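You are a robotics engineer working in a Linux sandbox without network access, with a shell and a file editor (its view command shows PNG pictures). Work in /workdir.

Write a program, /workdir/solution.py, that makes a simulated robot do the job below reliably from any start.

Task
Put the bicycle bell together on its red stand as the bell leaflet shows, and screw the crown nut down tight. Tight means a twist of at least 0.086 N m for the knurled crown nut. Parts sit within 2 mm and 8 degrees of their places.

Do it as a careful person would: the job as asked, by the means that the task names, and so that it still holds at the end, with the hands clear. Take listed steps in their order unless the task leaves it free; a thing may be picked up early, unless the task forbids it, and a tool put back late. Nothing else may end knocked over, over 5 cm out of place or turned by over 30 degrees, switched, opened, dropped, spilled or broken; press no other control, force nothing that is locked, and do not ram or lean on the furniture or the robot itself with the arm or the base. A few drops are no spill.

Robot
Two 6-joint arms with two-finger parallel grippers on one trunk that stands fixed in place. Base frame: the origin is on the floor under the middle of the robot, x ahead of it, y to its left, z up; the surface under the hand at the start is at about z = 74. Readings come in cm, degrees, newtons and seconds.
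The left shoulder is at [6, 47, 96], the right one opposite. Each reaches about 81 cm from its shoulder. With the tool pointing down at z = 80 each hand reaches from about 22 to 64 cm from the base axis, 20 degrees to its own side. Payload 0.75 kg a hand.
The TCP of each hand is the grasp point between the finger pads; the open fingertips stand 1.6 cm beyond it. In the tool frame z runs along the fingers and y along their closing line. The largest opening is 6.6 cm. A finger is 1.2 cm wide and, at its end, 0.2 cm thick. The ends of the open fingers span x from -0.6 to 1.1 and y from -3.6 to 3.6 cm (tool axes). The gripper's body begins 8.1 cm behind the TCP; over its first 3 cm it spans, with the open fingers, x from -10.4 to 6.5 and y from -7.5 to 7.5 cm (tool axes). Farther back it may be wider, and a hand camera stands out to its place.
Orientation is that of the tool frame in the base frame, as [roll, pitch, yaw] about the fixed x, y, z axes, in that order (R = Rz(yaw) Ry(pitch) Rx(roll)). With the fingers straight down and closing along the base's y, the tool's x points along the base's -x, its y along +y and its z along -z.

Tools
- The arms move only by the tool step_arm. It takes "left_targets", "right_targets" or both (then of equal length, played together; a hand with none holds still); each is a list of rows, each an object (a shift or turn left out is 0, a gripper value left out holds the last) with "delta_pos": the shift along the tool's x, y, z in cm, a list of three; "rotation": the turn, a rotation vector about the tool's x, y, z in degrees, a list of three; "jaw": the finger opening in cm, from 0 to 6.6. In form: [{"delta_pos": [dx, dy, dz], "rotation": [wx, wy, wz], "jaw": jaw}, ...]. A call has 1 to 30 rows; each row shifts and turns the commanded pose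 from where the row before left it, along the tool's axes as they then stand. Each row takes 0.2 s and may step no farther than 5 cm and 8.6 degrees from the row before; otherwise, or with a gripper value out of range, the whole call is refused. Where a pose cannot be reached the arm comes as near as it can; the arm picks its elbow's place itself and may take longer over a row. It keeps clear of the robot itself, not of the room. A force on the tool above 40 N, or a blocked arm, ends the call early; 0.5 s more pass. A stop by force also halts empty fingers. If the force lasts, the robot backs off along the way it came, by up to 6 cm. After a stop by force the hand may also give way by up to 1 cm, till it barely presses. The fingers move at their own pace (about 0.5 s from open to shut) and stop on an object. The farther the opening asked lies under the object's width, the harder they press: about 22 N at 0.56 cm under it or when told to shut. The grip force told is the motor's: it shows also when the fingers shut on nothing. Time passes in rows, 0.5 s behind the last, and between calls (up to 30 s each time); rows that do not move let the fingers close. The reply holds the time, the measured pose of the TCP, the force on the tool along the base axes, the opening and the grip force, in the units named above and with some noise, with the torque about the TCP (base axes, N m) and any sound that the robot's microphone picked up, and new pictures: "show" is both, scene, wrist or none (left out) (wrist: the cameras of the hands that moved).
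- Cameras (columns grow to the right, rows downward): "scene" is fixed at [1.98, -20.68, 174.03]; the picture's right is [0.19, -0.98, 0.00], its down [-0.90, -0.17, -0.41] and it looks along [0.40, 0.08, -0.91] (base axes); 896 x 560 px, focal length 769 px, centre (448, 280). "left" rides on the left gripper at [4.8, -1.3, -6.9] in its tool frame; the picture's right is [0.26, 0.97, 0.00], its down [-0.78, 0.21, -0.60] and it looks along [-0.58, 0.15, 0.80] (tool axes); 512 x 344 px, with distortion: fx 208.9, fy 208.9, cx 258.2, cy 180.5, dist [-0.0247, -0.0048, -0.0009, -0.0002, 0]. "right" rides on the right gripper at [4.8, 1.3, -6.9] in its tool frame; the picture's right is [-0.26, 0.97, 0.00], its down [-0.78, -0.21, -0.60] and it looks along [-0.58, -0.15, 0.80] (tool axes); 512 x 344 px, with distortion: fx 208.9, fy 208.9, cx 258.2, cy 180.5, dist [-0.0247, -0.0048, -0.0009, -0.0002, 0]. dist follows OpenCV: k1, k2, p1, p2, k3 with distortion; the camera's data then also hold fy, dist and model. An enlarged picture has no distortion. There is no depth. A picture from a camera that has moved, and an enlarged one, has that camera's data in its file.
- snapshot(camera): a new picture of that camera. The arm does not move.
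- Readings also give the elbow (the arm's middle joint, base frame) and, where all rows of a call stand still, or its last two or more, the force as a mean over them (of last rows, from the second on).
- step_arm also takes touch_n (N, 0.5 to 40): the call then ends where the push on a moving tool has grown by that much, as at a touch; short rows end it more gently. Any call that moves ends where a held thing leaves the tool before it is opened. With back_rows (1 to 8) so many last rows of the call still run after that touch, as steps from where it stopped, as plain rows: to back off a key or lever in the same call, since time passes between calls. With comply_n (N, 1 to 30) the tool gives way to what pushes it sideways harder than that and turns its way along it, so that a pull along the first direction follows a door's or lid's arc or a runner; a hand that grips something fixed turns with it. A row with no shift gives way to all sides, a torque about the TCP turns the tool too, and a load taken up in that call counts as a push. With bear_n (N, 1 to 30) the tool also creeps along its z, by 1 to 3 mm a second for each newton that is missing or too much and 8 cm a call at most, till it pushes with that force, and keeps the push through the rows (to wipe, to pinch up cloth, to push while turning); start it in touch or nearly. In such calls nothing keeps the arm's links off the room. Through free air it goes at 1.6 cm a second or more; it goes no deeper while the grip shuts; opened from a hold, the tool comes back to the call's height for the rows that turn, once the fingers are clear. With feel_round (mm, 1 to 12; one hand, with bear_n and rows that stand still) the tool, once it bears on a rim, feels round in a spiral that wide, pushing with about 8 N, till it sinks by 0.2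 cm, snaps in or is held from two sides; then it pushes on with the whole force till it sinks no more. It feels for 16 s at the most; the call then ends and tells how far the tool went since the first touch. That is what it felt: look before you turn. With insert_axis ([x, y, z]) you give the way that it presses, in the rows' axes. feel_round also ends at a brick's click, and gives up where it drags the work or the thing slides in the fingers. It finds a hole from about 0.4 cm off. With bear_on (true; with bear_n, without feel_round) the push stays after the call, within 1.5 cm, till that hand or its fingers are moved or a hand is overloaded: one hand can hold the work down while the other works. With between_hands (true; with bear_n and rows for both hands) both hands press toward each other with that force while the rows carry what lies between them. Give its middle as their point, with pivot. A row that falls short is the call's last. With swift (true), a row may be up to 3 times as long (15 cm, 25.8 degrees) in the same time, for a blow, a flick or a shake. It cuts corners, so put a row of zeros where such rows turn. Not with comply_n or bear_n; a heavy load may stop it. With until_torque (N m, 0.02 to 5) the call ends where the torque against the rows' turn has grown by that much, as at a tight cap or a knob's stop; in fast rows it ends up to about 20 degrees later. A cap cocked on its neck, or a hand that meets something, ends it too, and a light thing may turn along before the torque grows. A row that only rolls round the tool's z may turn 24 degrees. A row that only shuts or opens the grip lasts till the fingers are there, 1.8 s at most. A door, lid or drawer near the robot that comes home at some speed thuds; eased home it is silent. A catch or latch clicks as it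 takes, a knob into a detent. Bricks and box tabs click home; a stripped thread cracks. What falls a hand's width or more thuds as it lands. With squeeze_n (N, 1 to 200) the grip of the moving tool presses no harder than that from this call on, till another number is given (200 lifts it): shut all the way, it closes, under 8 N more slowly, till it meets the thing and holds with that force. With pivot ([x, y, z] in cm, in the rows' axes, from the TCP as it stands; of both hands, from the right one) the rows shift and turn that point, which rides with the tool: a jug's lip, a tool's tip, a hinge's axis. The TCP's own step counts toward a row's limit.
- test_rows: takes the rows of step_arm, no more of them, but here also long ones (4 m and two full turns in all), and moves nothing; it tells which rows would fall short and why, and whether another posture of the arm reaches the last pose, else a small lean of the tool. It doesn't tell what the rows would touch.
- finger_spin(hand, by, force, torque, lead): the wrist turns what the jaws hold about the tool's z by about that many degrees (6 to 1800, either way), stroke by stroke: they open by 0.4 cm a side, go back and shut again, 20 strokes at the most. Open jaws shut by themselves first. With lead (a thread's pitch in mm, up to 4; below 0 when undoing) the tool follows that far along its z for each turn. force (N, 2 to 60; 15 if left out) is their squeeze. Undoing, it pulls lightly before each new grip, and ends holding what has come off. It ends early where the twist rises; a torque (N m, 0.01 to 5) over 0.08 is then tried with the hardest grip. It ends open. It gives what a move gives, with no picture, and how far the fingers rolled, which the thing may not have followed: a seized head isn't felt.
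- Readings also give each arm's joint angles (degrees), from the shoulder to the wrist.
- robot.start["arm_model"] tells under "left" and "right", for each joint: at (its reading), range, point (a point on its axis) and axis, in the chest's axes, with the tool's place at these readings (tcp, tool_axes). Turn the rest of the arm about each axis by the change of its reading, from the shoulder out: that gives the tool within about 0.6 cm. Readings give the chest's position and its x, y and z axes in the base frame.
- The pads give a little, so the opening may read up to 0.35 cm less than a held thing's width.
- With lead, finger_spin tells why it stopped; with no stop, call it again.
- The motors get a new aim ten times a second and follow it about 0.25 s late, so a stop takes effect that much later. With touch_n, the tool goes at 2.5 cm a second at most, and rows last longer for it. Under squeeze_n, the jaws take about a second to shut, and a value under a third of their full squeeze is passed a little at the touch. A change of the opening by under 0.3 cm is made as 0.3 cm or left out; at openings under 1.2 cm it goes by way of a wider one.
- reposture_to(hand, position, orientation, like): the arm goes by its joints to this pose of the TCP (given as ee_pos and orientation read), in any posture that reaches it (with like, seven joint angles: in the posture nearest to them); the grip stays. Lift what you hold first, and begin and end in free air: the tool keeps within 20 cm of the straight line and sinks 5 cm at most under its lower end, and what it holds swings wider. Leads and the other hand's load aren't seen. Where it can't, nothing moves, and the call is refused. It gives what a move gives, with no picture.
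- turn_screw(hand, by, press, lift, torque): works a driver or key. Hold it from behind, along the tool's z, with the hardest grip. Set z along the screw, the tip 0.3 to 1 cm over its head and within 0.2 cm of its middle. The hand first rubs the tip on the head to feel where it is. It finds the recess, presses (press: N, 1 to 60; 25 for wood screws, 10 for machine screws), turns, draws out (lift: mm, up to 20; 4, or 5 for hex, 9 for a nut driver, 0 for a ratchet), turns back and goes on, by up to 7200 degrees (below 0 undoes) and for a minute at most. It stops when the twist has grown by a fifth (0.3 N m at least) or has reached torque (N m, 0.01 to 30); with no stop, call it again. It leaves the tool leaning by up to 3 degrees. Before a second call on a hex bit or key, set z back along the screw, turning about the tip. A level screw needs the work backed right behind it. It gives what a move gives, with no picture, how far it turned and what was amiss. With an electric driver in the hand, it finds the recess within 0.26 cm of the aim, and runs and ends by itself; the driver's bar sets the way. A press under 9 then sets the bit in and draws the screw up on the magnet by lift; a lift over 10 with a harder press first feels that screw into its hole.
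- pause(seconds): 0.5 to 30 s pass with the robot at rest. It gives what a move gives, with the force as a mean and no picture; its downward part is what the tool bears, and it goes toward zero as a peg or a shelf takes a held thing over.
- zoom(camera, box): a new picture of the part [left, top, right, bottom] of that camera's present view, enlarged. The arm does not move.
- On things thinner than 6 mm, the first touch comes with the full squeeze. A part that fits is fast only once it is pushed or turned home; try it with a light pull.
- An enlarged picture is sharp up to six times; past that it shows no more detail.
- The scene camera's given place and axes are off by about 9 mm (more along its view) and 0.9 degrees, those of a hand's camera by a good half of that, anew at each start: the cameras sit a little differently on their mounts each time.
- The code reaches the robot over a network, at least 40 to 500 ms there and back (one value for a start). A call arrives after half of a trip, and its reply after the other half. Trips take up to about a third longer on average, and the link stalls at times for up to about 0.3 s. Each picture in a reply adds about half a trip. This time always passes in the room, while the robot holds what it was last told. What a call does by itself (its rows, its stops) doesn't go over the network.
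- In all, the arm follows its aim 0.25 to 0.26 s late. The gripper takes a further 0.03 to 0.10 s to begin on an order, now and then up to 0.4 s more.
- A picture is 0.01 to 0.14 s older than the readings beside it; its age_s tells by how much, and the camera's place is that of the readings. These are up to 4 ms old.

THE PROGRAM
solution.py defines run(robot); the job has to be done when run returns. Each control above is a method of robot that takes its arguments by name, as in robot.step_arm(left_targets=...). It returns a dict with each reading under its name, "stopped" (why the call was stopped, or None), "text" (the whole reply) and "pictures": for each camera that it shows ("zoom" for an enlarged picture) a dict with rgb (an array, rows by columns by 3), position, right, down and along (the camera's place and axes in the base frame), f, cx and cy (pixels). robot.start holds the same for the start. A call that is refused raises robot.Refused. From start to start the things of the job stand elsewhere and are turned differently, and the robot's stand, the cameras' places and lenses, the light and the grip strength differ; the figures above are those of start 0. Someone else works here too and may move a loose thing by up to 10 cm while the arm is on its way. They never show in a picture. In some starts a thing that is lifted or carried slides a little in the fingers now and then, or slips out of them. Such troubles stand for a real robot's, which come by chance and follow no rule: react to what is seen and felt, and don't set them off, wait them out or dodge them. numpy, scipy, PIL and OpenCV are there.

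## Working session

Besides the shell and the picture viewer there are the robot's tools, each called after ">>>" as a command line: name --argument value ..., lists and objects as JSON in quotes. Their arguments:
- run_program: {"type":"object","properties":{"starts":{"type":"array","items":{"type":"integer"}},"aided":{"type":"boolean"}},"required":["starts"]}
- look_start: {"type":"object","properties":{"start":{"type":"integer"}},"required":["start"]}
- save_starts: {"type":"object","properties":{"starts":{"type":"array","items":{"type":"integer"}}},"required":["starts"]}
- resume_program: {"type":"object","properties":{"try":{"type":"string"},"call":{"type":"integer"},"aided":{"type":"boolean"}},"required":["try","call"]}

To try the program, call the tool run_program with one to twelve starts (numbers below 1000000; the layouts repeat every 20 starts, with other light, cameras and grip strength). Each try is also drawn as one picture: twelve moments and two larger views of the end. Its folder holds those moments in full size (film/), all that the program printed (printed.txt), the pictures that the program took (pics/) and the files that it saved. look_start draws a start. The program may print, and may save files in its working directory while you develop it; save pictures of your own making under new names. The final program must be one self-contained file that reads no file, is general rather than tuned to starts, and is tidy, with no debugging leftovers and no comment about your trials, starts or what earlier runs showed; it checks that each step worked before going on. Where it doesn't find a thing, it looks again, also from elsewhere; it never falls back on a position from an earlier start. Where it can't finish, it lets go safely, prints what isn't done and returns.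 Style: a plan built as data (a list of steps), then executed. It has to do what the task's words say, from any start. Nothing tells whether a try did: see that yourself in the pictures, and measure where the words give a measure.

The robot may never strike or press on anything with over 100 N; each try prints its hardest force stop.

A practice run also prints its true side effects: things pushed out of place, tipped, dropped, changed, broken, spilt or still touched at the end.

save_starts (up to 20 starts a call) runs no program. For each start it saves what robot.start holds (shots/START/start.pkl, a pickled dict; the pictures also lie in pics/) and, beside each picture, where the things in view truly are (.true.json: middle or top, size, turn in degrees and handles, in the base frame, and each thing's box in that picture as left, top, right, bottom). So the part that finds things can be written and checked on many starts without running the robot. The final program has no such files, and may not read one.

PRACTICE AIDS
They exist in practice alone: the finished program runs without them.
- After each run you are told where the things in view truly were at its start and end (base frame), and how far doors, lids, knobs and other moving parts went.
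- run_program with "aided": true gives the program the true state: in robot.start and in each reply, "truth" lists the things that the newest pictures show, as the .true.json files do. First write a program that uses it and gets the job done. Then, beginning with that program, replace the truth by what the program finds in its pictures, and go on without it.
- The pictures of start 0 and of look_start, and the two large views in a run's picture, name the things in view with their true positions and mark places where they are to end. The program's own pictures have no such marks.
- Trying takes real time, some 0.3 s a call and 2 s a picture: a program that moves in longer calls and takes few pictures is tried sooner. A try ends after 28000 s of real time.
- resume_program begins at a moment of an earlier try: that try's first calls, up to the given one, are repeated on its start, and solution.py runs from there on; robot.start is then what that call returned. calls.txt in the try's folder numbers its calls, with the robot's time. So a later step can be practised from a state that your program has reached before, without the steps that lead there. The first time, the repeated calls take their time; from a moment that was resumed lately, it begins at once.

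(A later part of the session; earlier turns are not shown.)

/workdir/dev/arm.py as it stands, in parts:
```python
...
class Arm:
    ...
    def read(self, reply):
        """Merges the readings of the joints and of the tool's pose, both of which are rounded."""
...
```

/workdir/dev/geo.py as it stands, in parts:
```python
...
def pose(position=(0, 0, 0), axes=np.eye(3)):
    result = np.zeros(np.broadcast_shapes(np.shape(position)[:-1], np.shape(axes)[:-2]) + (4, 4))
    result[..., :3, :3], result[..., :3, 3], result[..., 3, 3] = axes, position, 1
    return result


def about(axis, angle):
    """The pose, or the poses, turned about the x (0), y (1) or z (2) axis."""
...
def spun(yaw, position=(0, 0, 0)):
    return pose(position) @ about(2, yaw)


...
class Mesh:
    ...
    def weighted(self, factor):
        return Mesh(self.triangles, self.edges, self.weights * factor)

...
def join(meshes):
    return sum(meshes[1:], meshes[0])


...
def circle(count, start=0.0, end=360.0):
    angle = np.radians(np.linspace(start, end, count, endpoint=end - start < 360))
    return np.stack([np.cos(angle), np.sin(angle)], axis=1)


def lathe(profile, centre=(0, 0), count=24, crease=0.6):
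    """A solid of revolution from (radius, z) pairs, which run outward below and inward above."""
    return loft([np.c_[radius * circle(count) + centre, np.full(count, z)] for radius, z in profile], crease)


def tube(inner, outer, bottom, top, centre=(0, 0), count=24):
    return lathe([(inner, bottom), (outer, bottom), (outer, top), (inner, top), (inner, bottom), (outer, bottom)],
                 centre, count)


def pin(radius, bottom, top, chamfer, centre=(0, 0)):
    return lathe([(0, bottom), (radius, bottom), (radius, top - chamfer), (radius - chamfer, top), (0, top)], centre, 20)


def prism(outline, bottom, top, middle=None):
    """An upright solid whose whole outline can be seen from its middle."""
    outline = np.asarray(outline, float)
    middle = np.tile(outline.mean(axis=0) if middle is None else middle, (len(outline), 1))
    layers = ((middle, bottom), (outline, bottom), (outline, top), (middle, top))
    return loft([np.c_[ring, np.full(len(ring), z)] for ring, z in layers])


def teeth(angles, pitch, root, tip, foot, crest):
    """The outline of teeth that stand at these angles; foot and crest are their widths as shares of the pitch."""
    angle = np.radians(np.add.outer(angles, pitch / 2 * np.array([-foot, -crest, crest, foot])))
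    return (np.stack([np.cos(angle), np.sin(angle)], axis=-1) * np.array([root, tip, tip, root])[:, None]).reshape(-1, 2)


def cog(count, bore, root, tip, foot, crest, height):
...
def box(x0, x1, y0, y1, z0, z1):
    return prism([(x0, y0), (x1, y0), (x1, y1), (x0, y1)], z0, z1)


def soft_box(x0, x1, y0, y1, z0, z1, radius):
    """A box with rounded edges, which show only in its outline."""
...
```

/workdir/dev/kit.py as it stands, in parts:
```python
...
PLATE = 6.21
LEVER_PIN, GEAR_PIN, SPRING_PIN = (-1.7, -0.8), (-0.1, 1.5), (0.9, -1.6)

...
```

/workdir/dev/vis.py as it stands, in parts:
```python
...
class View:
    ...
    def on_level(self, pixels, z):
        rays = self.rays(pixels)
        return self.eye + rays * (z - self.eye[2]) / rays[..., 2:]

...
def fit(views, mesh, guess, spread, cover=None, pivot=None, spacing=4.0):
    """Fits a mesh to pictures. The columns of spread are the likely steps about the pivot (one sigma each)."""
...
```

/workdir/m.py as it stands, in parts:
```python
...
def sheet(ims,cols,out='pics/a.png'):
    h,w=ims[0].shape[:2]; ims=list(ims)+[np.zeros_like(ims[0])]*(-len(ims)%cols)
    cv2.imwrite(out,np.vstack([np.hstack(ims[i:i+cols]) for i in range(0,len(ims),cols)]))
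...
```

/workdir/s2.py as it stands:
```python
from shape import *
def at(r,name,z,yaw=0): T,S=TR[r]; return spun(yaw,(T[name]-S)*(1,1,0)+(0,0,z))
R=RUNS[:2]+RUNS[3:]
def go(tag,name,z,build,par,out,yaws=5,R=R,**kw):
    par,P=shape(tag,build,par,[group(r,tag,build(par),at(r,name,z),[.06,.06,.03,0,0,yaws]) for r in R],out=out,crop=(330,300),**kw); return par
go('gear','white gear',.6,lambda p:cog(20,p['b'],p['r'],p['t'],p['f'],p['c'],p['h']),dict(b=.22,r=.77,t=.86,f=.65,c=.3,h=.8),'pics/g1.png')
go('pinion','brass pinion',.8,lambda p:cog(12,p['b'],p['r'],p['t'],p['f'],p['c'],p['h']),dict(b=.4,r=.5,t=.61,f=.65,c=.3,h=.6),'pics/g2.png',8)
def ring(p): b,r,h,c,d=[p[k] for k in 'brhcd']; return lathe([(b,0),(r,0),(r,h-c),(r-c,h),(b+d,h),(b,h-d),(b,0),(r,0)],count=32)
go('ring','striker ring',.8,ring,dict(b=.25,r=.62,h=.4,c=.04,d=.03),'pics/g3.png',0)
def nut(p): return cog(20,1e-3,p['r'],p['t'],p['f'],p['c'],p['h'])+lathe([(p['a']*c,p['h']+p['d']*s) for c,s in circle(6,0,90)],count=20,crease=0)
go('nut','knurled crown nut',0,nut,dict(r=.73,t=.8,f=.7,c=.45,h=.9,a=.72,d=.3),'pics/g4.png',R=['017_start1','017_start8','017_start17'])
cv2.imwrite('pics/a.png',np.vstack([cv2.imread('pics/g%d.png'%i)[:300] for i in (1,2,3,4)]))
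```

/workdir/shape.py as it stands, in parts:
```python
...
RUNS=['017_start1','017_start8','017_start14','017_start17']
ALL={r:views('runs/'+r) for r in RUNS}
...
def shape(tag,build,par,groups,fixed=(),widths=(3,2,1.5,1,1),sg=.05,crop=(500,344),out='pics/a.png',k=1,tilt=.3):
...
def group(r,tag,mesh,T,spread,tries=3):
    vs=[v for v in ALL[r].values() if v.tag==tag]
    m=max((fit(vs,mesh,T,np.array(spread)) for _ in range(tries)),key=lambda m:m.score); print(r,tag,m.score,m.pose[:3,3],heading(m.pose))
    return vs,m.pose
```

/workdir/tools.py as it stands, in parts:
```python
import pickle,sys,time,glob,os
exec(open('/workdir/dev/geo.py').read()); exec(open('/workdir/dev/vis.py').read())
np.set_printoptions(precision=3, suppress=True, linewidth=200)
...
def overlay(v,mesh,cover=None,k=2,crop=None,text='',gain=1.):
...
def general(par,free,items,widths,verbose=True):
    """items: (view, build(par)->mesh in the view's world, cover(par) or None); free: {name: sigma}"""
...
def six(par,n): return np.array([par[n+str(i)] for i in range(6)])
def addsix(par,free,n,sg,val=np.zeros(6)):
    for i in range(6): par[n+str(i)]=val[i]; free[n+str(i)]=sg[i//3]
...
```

View /workdir/pics/a.png

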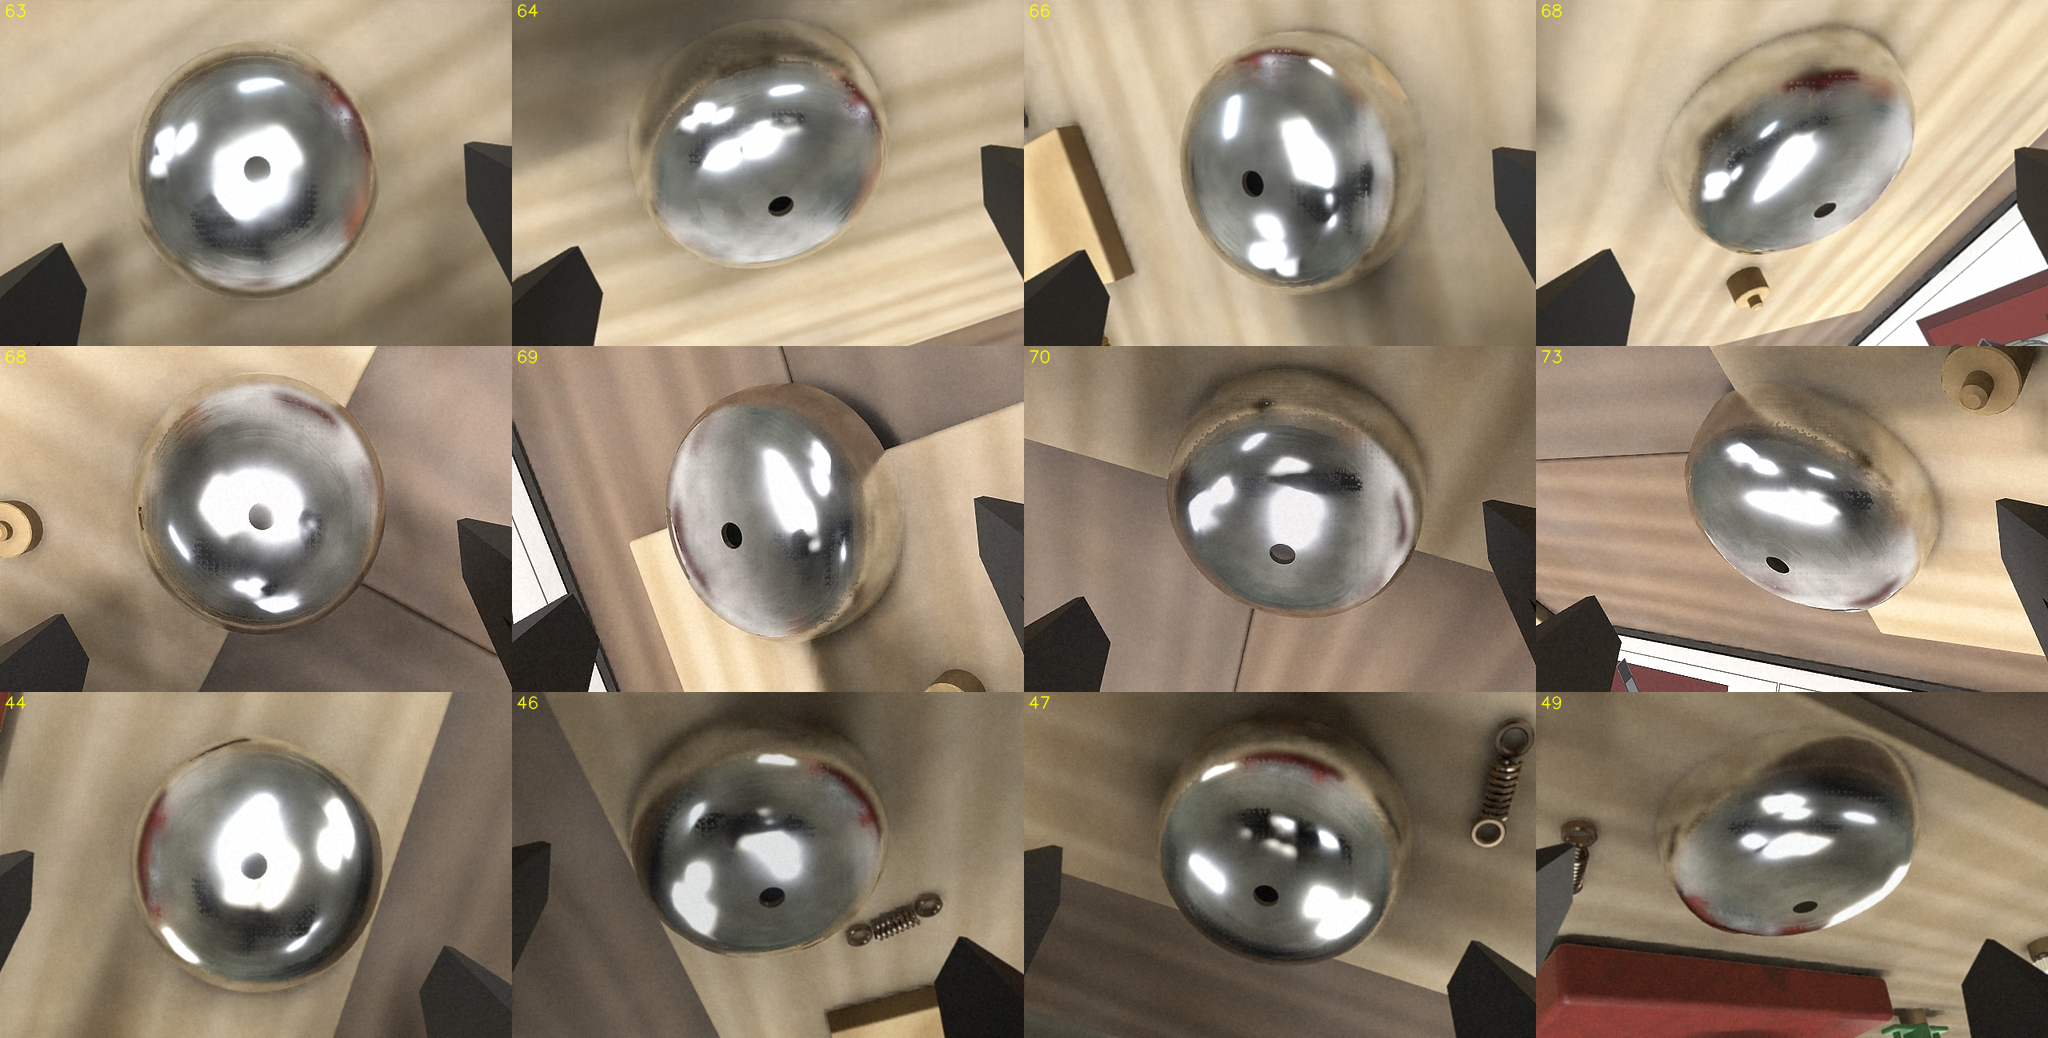

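View /workdir/pics/b.png

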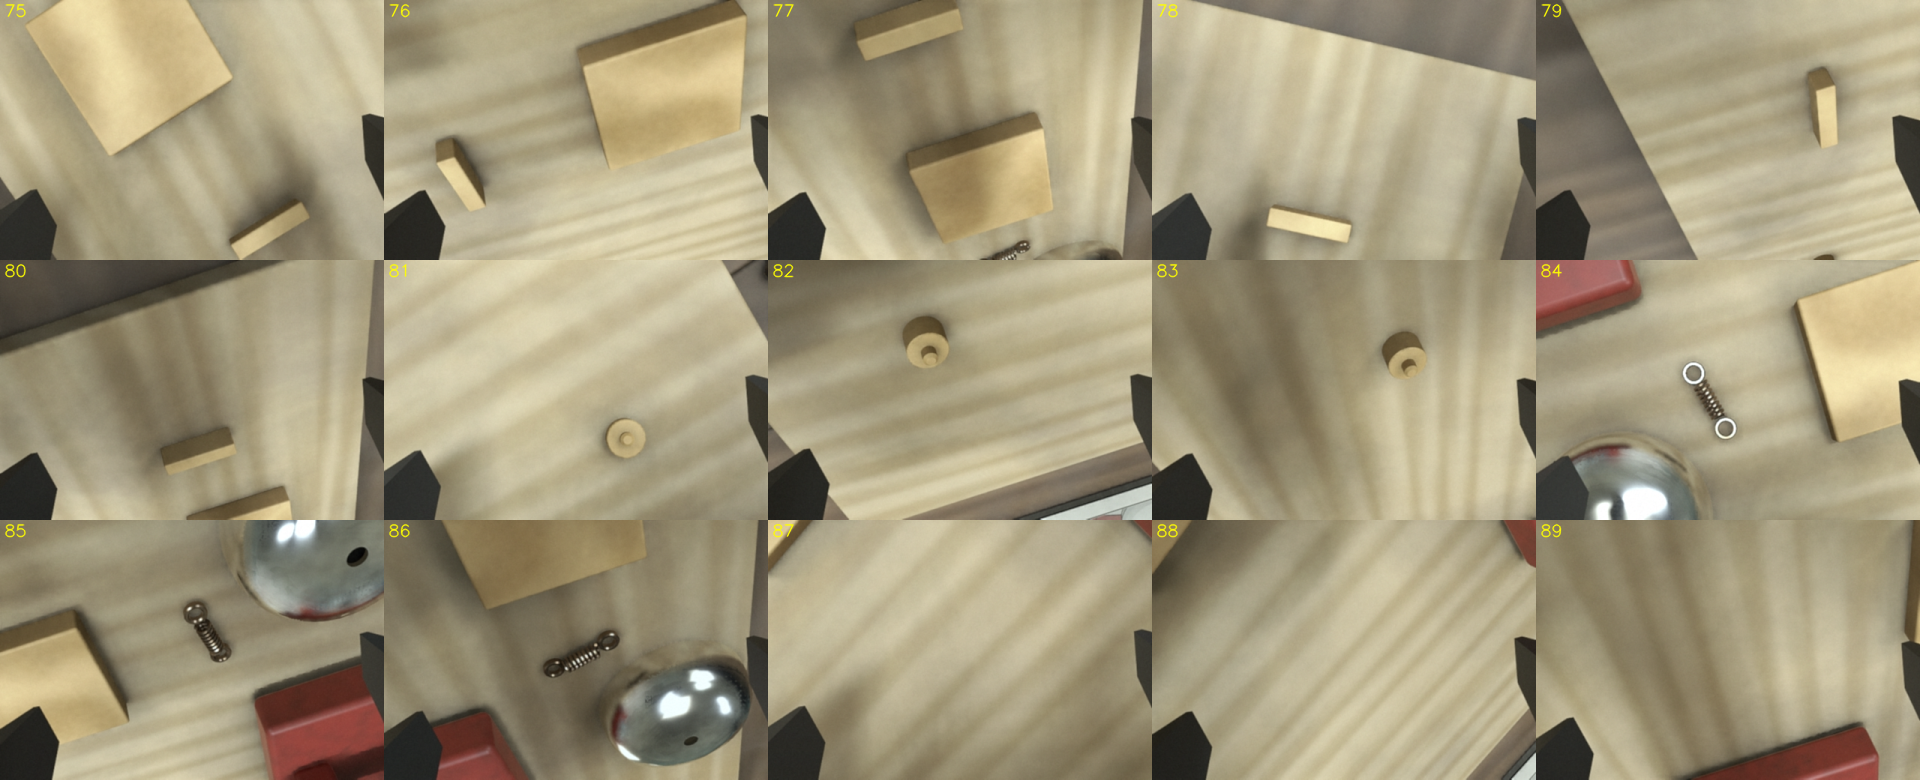

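```bash
cd /workdir; export OMP_NUM_THREADS=1; cat > s4.py <<'E'
exec(open('s2.py').read().split("go('gear'")[0])
V=ALL['017_start17']
px=lambda n,x,y:(V[n],(np.array([x%384,y%260])+.5)/.75-.5)
print('block',[tri([px(75,*a),px(76,*b)]) for a,b in (((112,154),(609,168)),((232,77),(583,65)))], [V[77].on_level(px(77,*a)[1],.8) for a in ((909,170),(1042,128),(1053,209),(946,242))])
print('bar',[V[78].on_level(px(78,*a)[1],.8) for a in ((1270,209),(1351,225),(1348,241),(1267,225))]); print('peg',tri([px(81,626,438),px(82,930,357),px(83,1410,371)]))
vs=[v for v in V.values() if v.tag=='support']
def sup(p): return box(p['x0'],p['x1'],p['y0'],p['y1'],0,p['h'])+box(p['a0'],p['a1'],p['b0'],p['b1'],0,p['g'])+pin(p['r'],0,p['k'],0,(p['x'],p['y']))+pin(p['s'],p['k'],p['l'],0,(p['x'],p['y']))
pickle.dump(1,open('/tmp/x','wb'))
go('gear','white gear',.82,lambda p:cog(22,p['b'],p['r'],p['t'],p['f'],p['c'],p['h']),dict(b=.227,r=.838,t=.935,f=.75,c=.3,h=.58),'pics/g1.png',8)
def lever(p):
    sector=teeth(180+p['sa']+p['sp']*np.arange(-2,3),p['sp'],p['sr'],p['st'],.8,.25)
    o=[(2.5,-p['w']),(2.5,p['w']),(p['e0'],p['w']),(p['e1'],p['f1']),(p['e2'],p['f2']),(p['e3'],p['f3']),(p['e4'],p['f4']),(p['e5'],p['f5']),*sector,(p['e6'],p['f6']),(0,-p['w'])]
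    b,r,h,c,d,t=[p[k] for k in 'brhcdt']
    return prism(o,0,t,(0,0))+lathe([(b,t),(r,t),(r,h-c),(r-c,h),(b+d,h),(b,h-d),(b,t),(r,t)])+pin(p['pr'],t,p['ph'],p['pc'],(p['px'],p['py']))+soft_box(p['x0'],p['x1'],p['y0'],p['y1'],p['z0'],p['z1'],p['rr'])
par=dict(sa=12.,sp=5.,sr=2.19,st=2.33,w=.44,e0=.61,e1=.56,f1=1.02,e2=.22,f2=1.32,e3=-.14,f3=1.08,e4=-.22,f4=.42,e5=-.43,f5=.15,e6=-.25,f6=-.42,b=.23,r=.43,h=.64,c=.03,d=.03,t=.24,pr=.15,ph=.8,pc=.06,px=.14,py=.98,x0=2.3,x1=3.7,y0=-.5,y1=.5,z0=0.,z1=1.4,rr=.2)
V1=ALL['017_start1']; hub=tri([(V1[57],(250,130)),(V1[59],(1246-1024,145)),(V1[61],(290,496-346))]); bl=tri([(V1[57],(297,278)),(V1[59],(1372-1024,230)),(V1[61],(170,612-346))])
G=[group('017_start14','lever',lever(par),spun(31.5,(-10.03,4.83,0)),[.05,.05,.03,0,0,2]),group('017_start1','lever',lever(par),spun(np.degrees(np.arctan2(*(bl-hub)[1::-1])),(*hub[:2],0)),[.05,.05,.03,0,0,2])]
shape('lever',lever,par,G,out='pics/g2.png',crop=(330,300),fixed=('z0',))
def dome(p): return lathe([(0,0),(p['r0'],0),(p['r1'],.4),(p['r2'],.8),(p['r3'],1.15),(2.3,p['z4']),(1.8,p['z5']),(1.2,p['z6']),(.6,p['z7']),(p['b'],p['h']),(p['b'],p['h']-p['t']),(0,p['h']-p['t'])],count=48)
par=dict(r0=2.9,r1=2.87,r2=2.8,r3=2.6,z4=1.5,z5=1.85,z6=2.08,z7=2.18,b=.27,h=2.2,t=.15)
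G=[group(r,'dome',dome(par),at(r,'chrome dome',0),[.2,.2,.03,0,0,0]) for r in ('017_start14','017_start1','017_start17','017_start8')]
shape('dome',dome,par,G,out='pics/g3.png',crop=(330,300),widths=(5,4,3,2,1.5,1))
cv2.imwrite('pics/a.png',np.vstack([cv2.imread('pics/g1.png')[:300],cv2.imread('pics/g2.png'),cv2.imread('pics/g3.png')]))
E
time python3 s4.py
```

```text
block [array([ -9.991, -15.493,   4.085]), array([ -5.255, -14.947,  -5.908])] [array([ -6.066, -15.267,   0.8  ]), array([-10.53 , -15.246,   0.8  ]), array([-10.569, -10.643,   0.8  ]), array([ -6.18 , -10.696,   0.8  ])]
bar [array([ -6.276, -20.106,   0.8  ]), array([ -8.857, -20.144,   0.8  ]), array([ -8.874, -19.623,   0.8  ]), array([ -6.282, -19.589,   0.8  ])]
peg [  2.934 -20.489   1.074]
017_start1 gear 0.24312552946446622 [-8.545 11.572  0.788] -8.234756336057147
017_start8 gear 0.3823268253371669 [-8.55  11.467  0.828] -8.317969694577293
017_start17 gear 0.30436000749774206 [-8.531 11.523  0.835] -8.191682392479901
[0.93 0.81 0.79 0.76 0.04 0.1  0.93 0.78 0.8  0.78 0.65 0.71 0.93 0.75 0.79 0.75 0.69 0.72]
b=0.226(0), r=0.838(0), t=0.935(0), f=0.757(5), c=0.294(3), h=0.490(1)
  pose [-8.563 11.583  0.878] yaw -8.2 slant 0.0
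  pose [-8.565 11.463  0.927] yaw -8.2 slant 0.2
  pose [-8.544 11.529  0.908] yaw -8.2 slant 0.2
  wobble 0.020166740613107192
017_start14 lever 0.37853754958470165 [-10.023   4.8    -0.007] 30.85812110072978
017_start1 lever 0.36543365979938536 [-11.852  -8.824   0.021] -15.340354475513372
[0.73 0.59 0.66 0.58 0.6  0.68 0.71 0.11 0.66 0.54 0.6  0.57]
sa=11.880(83), sp=4.830(16), sr=2.237(4), st=2.372(2), w=0.433(1), e0=0.558(4), e1=0.472(5), f1=1.049(9), e2=0.142(5), f2=1.354(4), e3=-0.203(4), f3=1.093(7), e4=-0.276(5), f4=0.456(15), e5=-0.494(9), f5=0.154(3), e6=-0.272(26), f6=-0.429(6), b=0.260(1), r=0.436(1), h=0.681(2), c=0.012(1), d=-0.000(2), t=0.247(2), pr=0.148(1), ph=0.851(5), pc=0.069(4), px=0.120(2), py=1.019(2), x0=2.301(3), x1=3.790(3), y0=-0.461(3), y1=0.518(3), z1=1.511(5), rr=0.234(6)
  pose [-10.006   4.804  -0.032] yaw 30.7 slant 0.4
  pose [-11.825  -8.831   0.018] yaw -15.4 slant 0.5
  wobble 0.020627741302668944
017_start14 dome 0.3179235977934478 [  6.242 -25.281   0.029] 0.0
017_start1 dome 0.2751682540485123 [  0.874 -14.003   0.07 ] 0.0
017_start17 dome 0.2517152293990339 [-10.937  -3.546   0.07 ] 0.0
017_start8 dome 0.33851998833025043 [10.602  0.708  0.045] 0.0
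[0.5  0.5  0.33 0.42 0.59 0.42 0.27 0.38 0.41 0.34 0.38 0.39 0.46 0.3  0.24 0.34 0.29 0.4  0.47 0.37 0.49 0.53 0.35 0.29]
r0=2.896(1), r1=2.871(1), r2=2.715(5), r3=2.657(2), z4=1.553(3), z5=1.919(4), z6=2.080(50), z7=2.180(50), b=0.265(0), h=2.131(3), t=0.002(3)
  pose [  6.247 -25.275   0.063] yaw -0.1 slant 1.0
  pose [  0.91  -14.      0.059] yaw 0.4 slant 0.1
  pose [-10.967  -3.552   0.026] yaw 0.2 slant 1.0
  pose [10.604  0.702 -0.005] yaw -0.8 slant 0.9
  wobble 0.03824007988280628
real	0m7.672s
user	0m6.349s
sys	0m1.316s
```

View /workdir/pics/a.png

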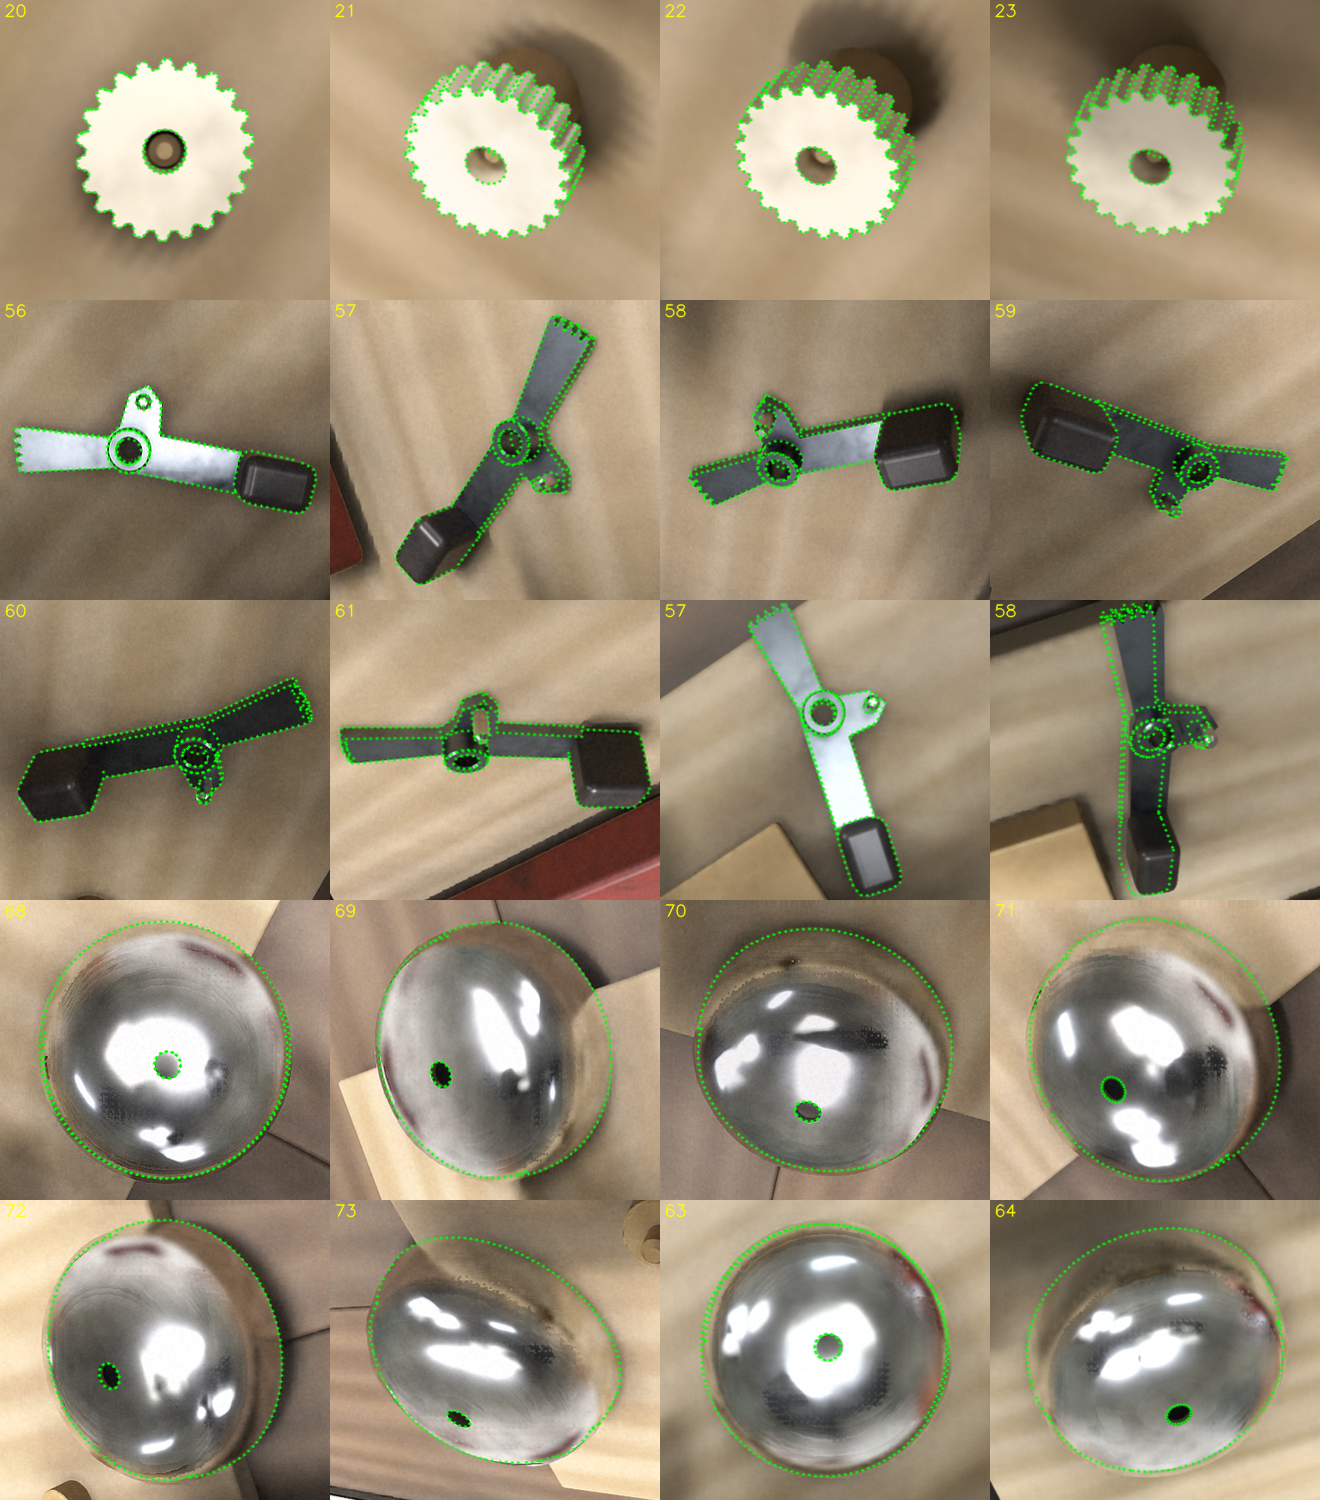

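```bash
cd /workdir; export OMP_NUM_THREADS=1; python3 - <<'E'
s=open('dev/kit.py').read()
s+='''
# Each part has its origin where its bore meets its underside.
LEVER = join([prism([(2.5, -0.43), (2.5, 0.43), (0.56, 0.43), (0.47, 1.05), (0.14, 1.35), (-0.2, 1.09), (-0.28, 0.46), (-0.49, 0.15),
                     *teeth(191.9 + 4.83 * np.arange(-2, 3), 4.83, 2.24, 2.37, 0.8, 0.25), (-0.27, -0.43)], 0, 0.24, (0, 0)),
              tube(0.26, 0.435, 0.24, 0.67), pin(0.15, 0.24, 0.85, 0.07, EAR_PIN), soft_box(2.3, 3.79, -0.47, 0.51, 0, 1.5, 0.23)])
SPRING = join([tube(0.245, 0.35, 0, 0.29, (-1, 0)), tube(0.245, 0.35, 0, 0.29, (1, 0)),
               pin(0.26, -0.57, 0.57, 0).at(pose((0, 0, 0.3)) @ about(1, 90)).weighted(np.array([0.3, 0]))])
GEAR = cog(22, 0.226, 0.838, 0.935, 0.76, 0.3, 0.5).at(pose((0, 0, 0.3))) + tube(0.226, 0.45, 0, 0.3).weighted(0.2)
PINION = cog(14, 0.407, 0.565, 0.662, 0.74, 0.29, 0.62)
WING = soft_box(0.59, 2.04, -0.48, 0.48, 0, 0.25, 0.06) + pin(0.18, 0.25, 0.85, 0.07, (1.5, 0))
ROTOR = bush(0.41, 0.675, 0.99) + WING + WING.at(spun(180))
RING = bush(0.268, 0.644, 0.395)
NUT = cog(20, 0.25, 0.739, 0.803, 0.73, 0.42, 0.905) + lathe(circle(6, 0, 90) * (0.725, 0.33) + (0, 0.905), count=20, crease=0)
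'''
s=s.replace("LEVER_PIN, GEAR_PIN, SPRING_PIN = (-1.7, -0.8), (-0.1, 1.5), (0.9, -1.6)","LEVER_PIN, GEAR_PIN, SPRING_PIN, EAR_PIN = (-1.7, -0.8), (-0.1, 1.5), (0.9, -1.6), (0.12, 1.02)")
open('dev/kit.py','w').write(s)
s=open('dev/geo.py').read()
s=s.replace('''def pin(''','''def bush(inner, outer, top, chamfer=0.035):
    return lathe([(inner, 0), (outer, 0), (outer, top - chamfer), (outer - chamfer, top), (inner + chamfer, top),
                  (inner, top - chamfer), (inner, 0), (outer, 0)], count=32)


def pin(''')
open('dev/geo.py','w').write(s)
E
cat > s5.py <<'E'
from shape import *
exec(open('dev/kit.py').read())
for r in RUNS:
  out=[]
  for tag,M,T in (('gear',GEAR,spun(8.2,(-8.55,11.5,.6))),('pinion',PINION,spun(12.9,(-8.55,19,.8))),('rotor',ROTOR,spun(90,(-.53,12.5,.8))),('ring',RING,spun(0,(-.25,20,.8)))):
    for v in ALL[r].values():
        if v.tag!=tag: continue
        sp=np.zeros((6,2)); sp[:3]=v.camera[:3,:2]*.12
        m=max((fit([v],M,T,sp) for _ in range(3)),key=lambda m:m.score)
        m=fit([v],M,m.pose,np.array([.03,.03,.03,.2,.2,.2]))
        d=(m.pose[:3,3]-T[:3,3]); dc=d@v.camera[:3,:3]
        if np.linalg.norm(dc[:2])>(0 if r==RUNS[0] else .1): print(r,v.n,tag,'%.2f'%m.score,np.round(v.q),np.round(dc[:2],2),np.round(d,2))
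E
python3 s5.py
```

```text
017_start1 20 gear 0.90 [ -49.   22.  116.    3.   22. -155.] [-0.05  0.06] [0.01 0.08 0.01]
017_start1 21 gear 0.78 [-54.  21. 120.  29.  17. -90.] [0.06 0.02] [-0.01  0.06 -0.01]
017_start1 22 gear 0.77 [-35.  32.  98. -34.  55.  67.] [ 0.01 -0.1 ] [-0.04  0.05 -0.07]
017_start1 23 gear 0.68 [-45.  47.  67.  -6.  86. 141.] [-0.13 -0.02] [-0.04  0.13  0.  ]
017_start1 24 gear 0.59 [-63.  45.  76.  26.  79. 159.] [-0.16 -0.  ] [0.07 0.14 0.05]
017_start1 25 gear 0.53 [-67.  49.  73.  33.  83. -84.] [0.09 0.06] [0.02 0.09 0.07]
017_start1 26 pinion 0.81 [-30.  29. 102. -25.  58. -29.] [0.13 0.06] [-0.03  0.14  0.  ]
017_start1 27 pinion 0.51 [-49.  18. 122.  22.  28. -50.] [ 0.08 -0.02] [-0.01  0.08 -0.02]
017_start1 28 pinion 0.57 [-26.  27. 109. -34.  54.  77.] [ 0.03 -0.11] [-0.03  0.07 -0.08]
017_start1 29 pinion 0.60 [-43.  48.  70.   0.  94. 113.] [-0.12 -0.13] [-0.03  0.18 -0.01]
017_start1 30 pinion 0.36 [-60.  31. 104.  35.  60. 164.] [-0.12  0.06] [0.03 0.11 0.08]
017_start1 31 pinion 0.53 [-63.  38.  95.  37.  72. -88.] [0.09 0.04] [-0.01  0.08  0.06]
017_start1 32 rotor 0.57 [ -40.   28.  103.   -6.   29. -139.] [-0.05  0.05] [0.01 0.05 0.06]
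017_start1 33 rotor 0.61 [-44.  27. 109.  11.  20. -63.] [-0.01  0.03] [0.01 0.01 0.04]
017_start1 34 rotor 0.59 [-29.  42.  79. -30.  66.  67.] [-0.03 -0.03] [-0.04  0.02 -0.01]
017_start1 35 rotor 0.63 [-37.  56.  49.  -8.  92. 162.] [-0.05 -0.03] [-0.    0.05 -0.04]
017_start1 36 rotor 0.35 [-55.  44.  75.  31.  70. 159.] [-0.09 -0.02] [0.04 0.08 0.02]
017_start1 37 rotor 0.54 [ -59.   39.   91.   49.   56. -155.] [-0.01  0.04] [0.01 0.05 0.02]
017_start1 38 ring 0.51 [ -34.   22.  114.    2.   23. -155.] [-0.09  0.02] [0.05 0.08 0.04]
017_start1 39 ring 0.57 [-39.  24. 110.  14.  31. -33.] [0.01 0.07] [0.03 0.02 0.07]
017_start1 40 ring 0.67 [-21.  37.  89. -30.  65.  76.] [ 0.   -0.04] [-0.02  0.03 -0.02]
017_start1 41 ring 0.48 [-36.  63.  40.   4. 109. 119.] [-0.06 -0.09] [ 0.01  0.11 -0.01]
017_start1 42 ring 0.46 [-40.  51.  62.   9.  88. -85.] [-0.01  0.09] [0.05 0.04 0.06]
017_start1 43 ring 0.59 [-54.  44.  85.  40.  71. -79.] [0.06 0.06] [0.01 0.05 0.06]
017_start14 20 gear 0.79 [-67.  30.  98.  19.  38. -83.] [-0.08 -0.07] [-0.01 -0.09 -0.05]
017_start14 22 gear 0.75 [-54.  44.  71. -14.  70. 158.] [ 0.03 -0.1 ] [ 0.05 -0.05 -0.08]
017_start14 26 pinion 0.65 [-75.  41.  88.  39.  75.  14.] [-0.07  0.09] [-0.08 -0.07 -0.04]
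017_start14 28 pinion 0.66 [-55.  47.  66.  -2.  89. 109.] [ 0.1  -0.02] [ 0.05 -0.07 -0.05]
017_start14 29 pinion 0.48 [-71.  40.  83.  28.  73. 156.] [ 0.13 -0.06] [-0.04 -0.1  -0.09]
017_start14 42 ring 0.70 [-65.  53.  64.  34.  85. -85.] [-0.07 -0.11] [-0.02 -0.05 -0.12]
017_start17 39 ring 0.56 [-16.  15. 134. -73.  15.  26.] [-0.26  0.19] [ 0.21 -0.02  0.24]
```

```bash
cd /workdir; export OMP_NUM_THREADS=1
cat > s6.py <<'E'
exec(open('s2.py').read().split("go('gear'")[0])
def sup(p): return box(p['x0'],p['x1'],p['y0'],p['y1'],0,p['h'])+box(p['a0'],p['a1'],p['b0'],p['b1'],0,p['g'])+pin(p['r'],0,p['k'],0,(p['x'],p['y']))+pin(p['s'],p['k'],p['l'],0,(p['x'],p['y']))
par=dict(x0=-10.55,x1=-6.1,y0=-15.25,y1=-10.67,h=.8,a0=-8.87,a1=-6.28,b0=-20.12,b1=-19.6,g=.8,r=.55,k=.8,x=2.93,y=-20.49,s=.2,l=1.1)
for r in RUNS:
    vs=[v for v in ALL[r].values() if v.tag=='support'][:9]; p=dict(par); free={k:.1 for k in p}; items=[]
    for v in vs:
        m=fit([v],sup(par),pose(),np.array([.1,.1,.05,0,0,0]),pivot=np.array([-5,-17.,0])); n='_%d_'%v.n; addsix(p,free,n,(.04,.01),np.r_[m.pose[:3,3],0,0,0])
        items.append((v,lambda p,n=n:sup(p).at(pose(six(p,n)[:3])),None,lambda k,n=n:k[0]!='_' or k[:-1]==n))
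    p=general(p,free,items,(4,3,2,1.5,1)); print('   mean shift',np.mean([six(p,'_%d_'%v.n)[:3] for v in vs],0))
sheet([overlay(v,b(p),k=1) for v,b,*_ in items[:8]],4,'pics/b.png')
def dome(p): return lathe([(0,0),*(np.array([(c**p['e']*p['r'],s**p['f']*(p['h']-p['z'])+p['z']) for c,s in circle(9,0,80)])),(p['b'],p['h']-.01),(p['b'],p['h']-.15),(0,p['h']-.15)][:1]+[(p['r'],0)]+[(c**p['e']*p['r'],s**p['f']*(p['h']-p['z'])+p['z']) for c,s in circle(9,0,80)]+[(p['b'],p['h']-.01),(p['b'],p['h']-.15),(0,p['h']-.15)],count=48)
par=dict(r=2.9,z=.4,h=2.2,e=1.,f=1.,b=.27)
G=[group(r,'dome',dome(par),at(r,'chrome dome',0),[.2,.2,.03,0,0,0]) for r in ('017_start14','017_start17','017_start8')]
shape('dome',dome,par,G,out='pics/a.png',crop=(500,480),k=1.6,widths=(2,1.5,1,1),tilt=.01,fixed=('h','f'))
E
python3 s6.py
```

```text
[0.79 0.66 0.76 0.87 0.81 0.76 0.82 0.75 0.7 ]
x0=-10.575(16), x1=-6.107(17), y0=-15.262(17), y1=-10.693(20), h=0.853(4), a0=-8.876(16), a1=-6.306(16), b0=-20.182(16), b1=-19.602(16), g=0.897(4), r=0.597(1), k=0.787(8), x=2.924(23), y=-20.480(23), s=0.212(2), l=1.145(10)
   mean shift [ 0.063 -0.1    0.028]
[0.81 0.7  0.73 0.71 0.69 0.75 0.71 0.75 0.76]
x0=-10.572(16), x1=-6.104(17), y0=-15.278(17), y1=-10.716(20), h=0.877(4), a0=-8.879(16), a1=-6.296(17), b0=-20.193(16), b1=-19.614(16), g=0.897(4), r=0.601(2), k=0.786(6), x=2.919(23), y=-20.496(24), s=0.214(2), l=1.136(8)
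   mean shift [ 0.044 -0.062  0.023]
[0.82 0.6  0.63 0.87 0.86 0.33 0.65 0.77 0.62]
x0=-10.553(15), x1=-6.100(16), y0=-15.258(14), y1=-10.726(17), h=0.909(5), a0=-8.841(15), a1=-6.276(16), b0=-20.164(13), b1=-19.591(13), g=0.907(6), r=0.595(2), k=0.788(8), x=2.938(22), y=-20.448(16), s=0.215(2), l=1.141(10)
   mean shift [ 0.211 -0.094  0.017]
[0.72 0.6  0.6  0.87 0.7  0.66 0.63 0.73 0.7 ]
x0=-10.566(15), x1=-6.118(15), y0=-15.253(16), y1=-10.737(20), h=0.896(4), a0=-8.869(15), a1=-6.303(15), b0=-20.175(15), b1=-19.597(15), g=0.913(4), r=0.598(2), k=0.785(7), x=2.931(21), y=-20.468(21), s=0.210(3), l=1.136(10)
   mean shift [-0.001 -0.059  0.016]
017_start14 dome 0.3265149829336058 [  6.25  -25.271   0.011] 0.0
017_start17 dome 0.21190131840586732 [-10.937  -3.551   0.027] 0.0
017_start8 dome 0.3558454114513492 [10.586  0.711 -0.018] 0.0
[0.36 0.48 0.33 0.4  0.61 0.32 0.51 0.3  0.29 0.27 0.37 0.25 0.58 0.24 0.5  0.61 0.43 0.29]
r=2.880(2), z=0.447(8), e=0.843(7), b=0.270(1)
  pose [  6.239 -25.273  -0.009] yaw -0.2 slant 0.0
  pose [-10.937  -3.547  -0.036] yaw -1.0 slant 0.0
  pose [10.584  0.71  -0.031] yaw 0.3 slant 0.0
  wobble 0.028865890820419272
```

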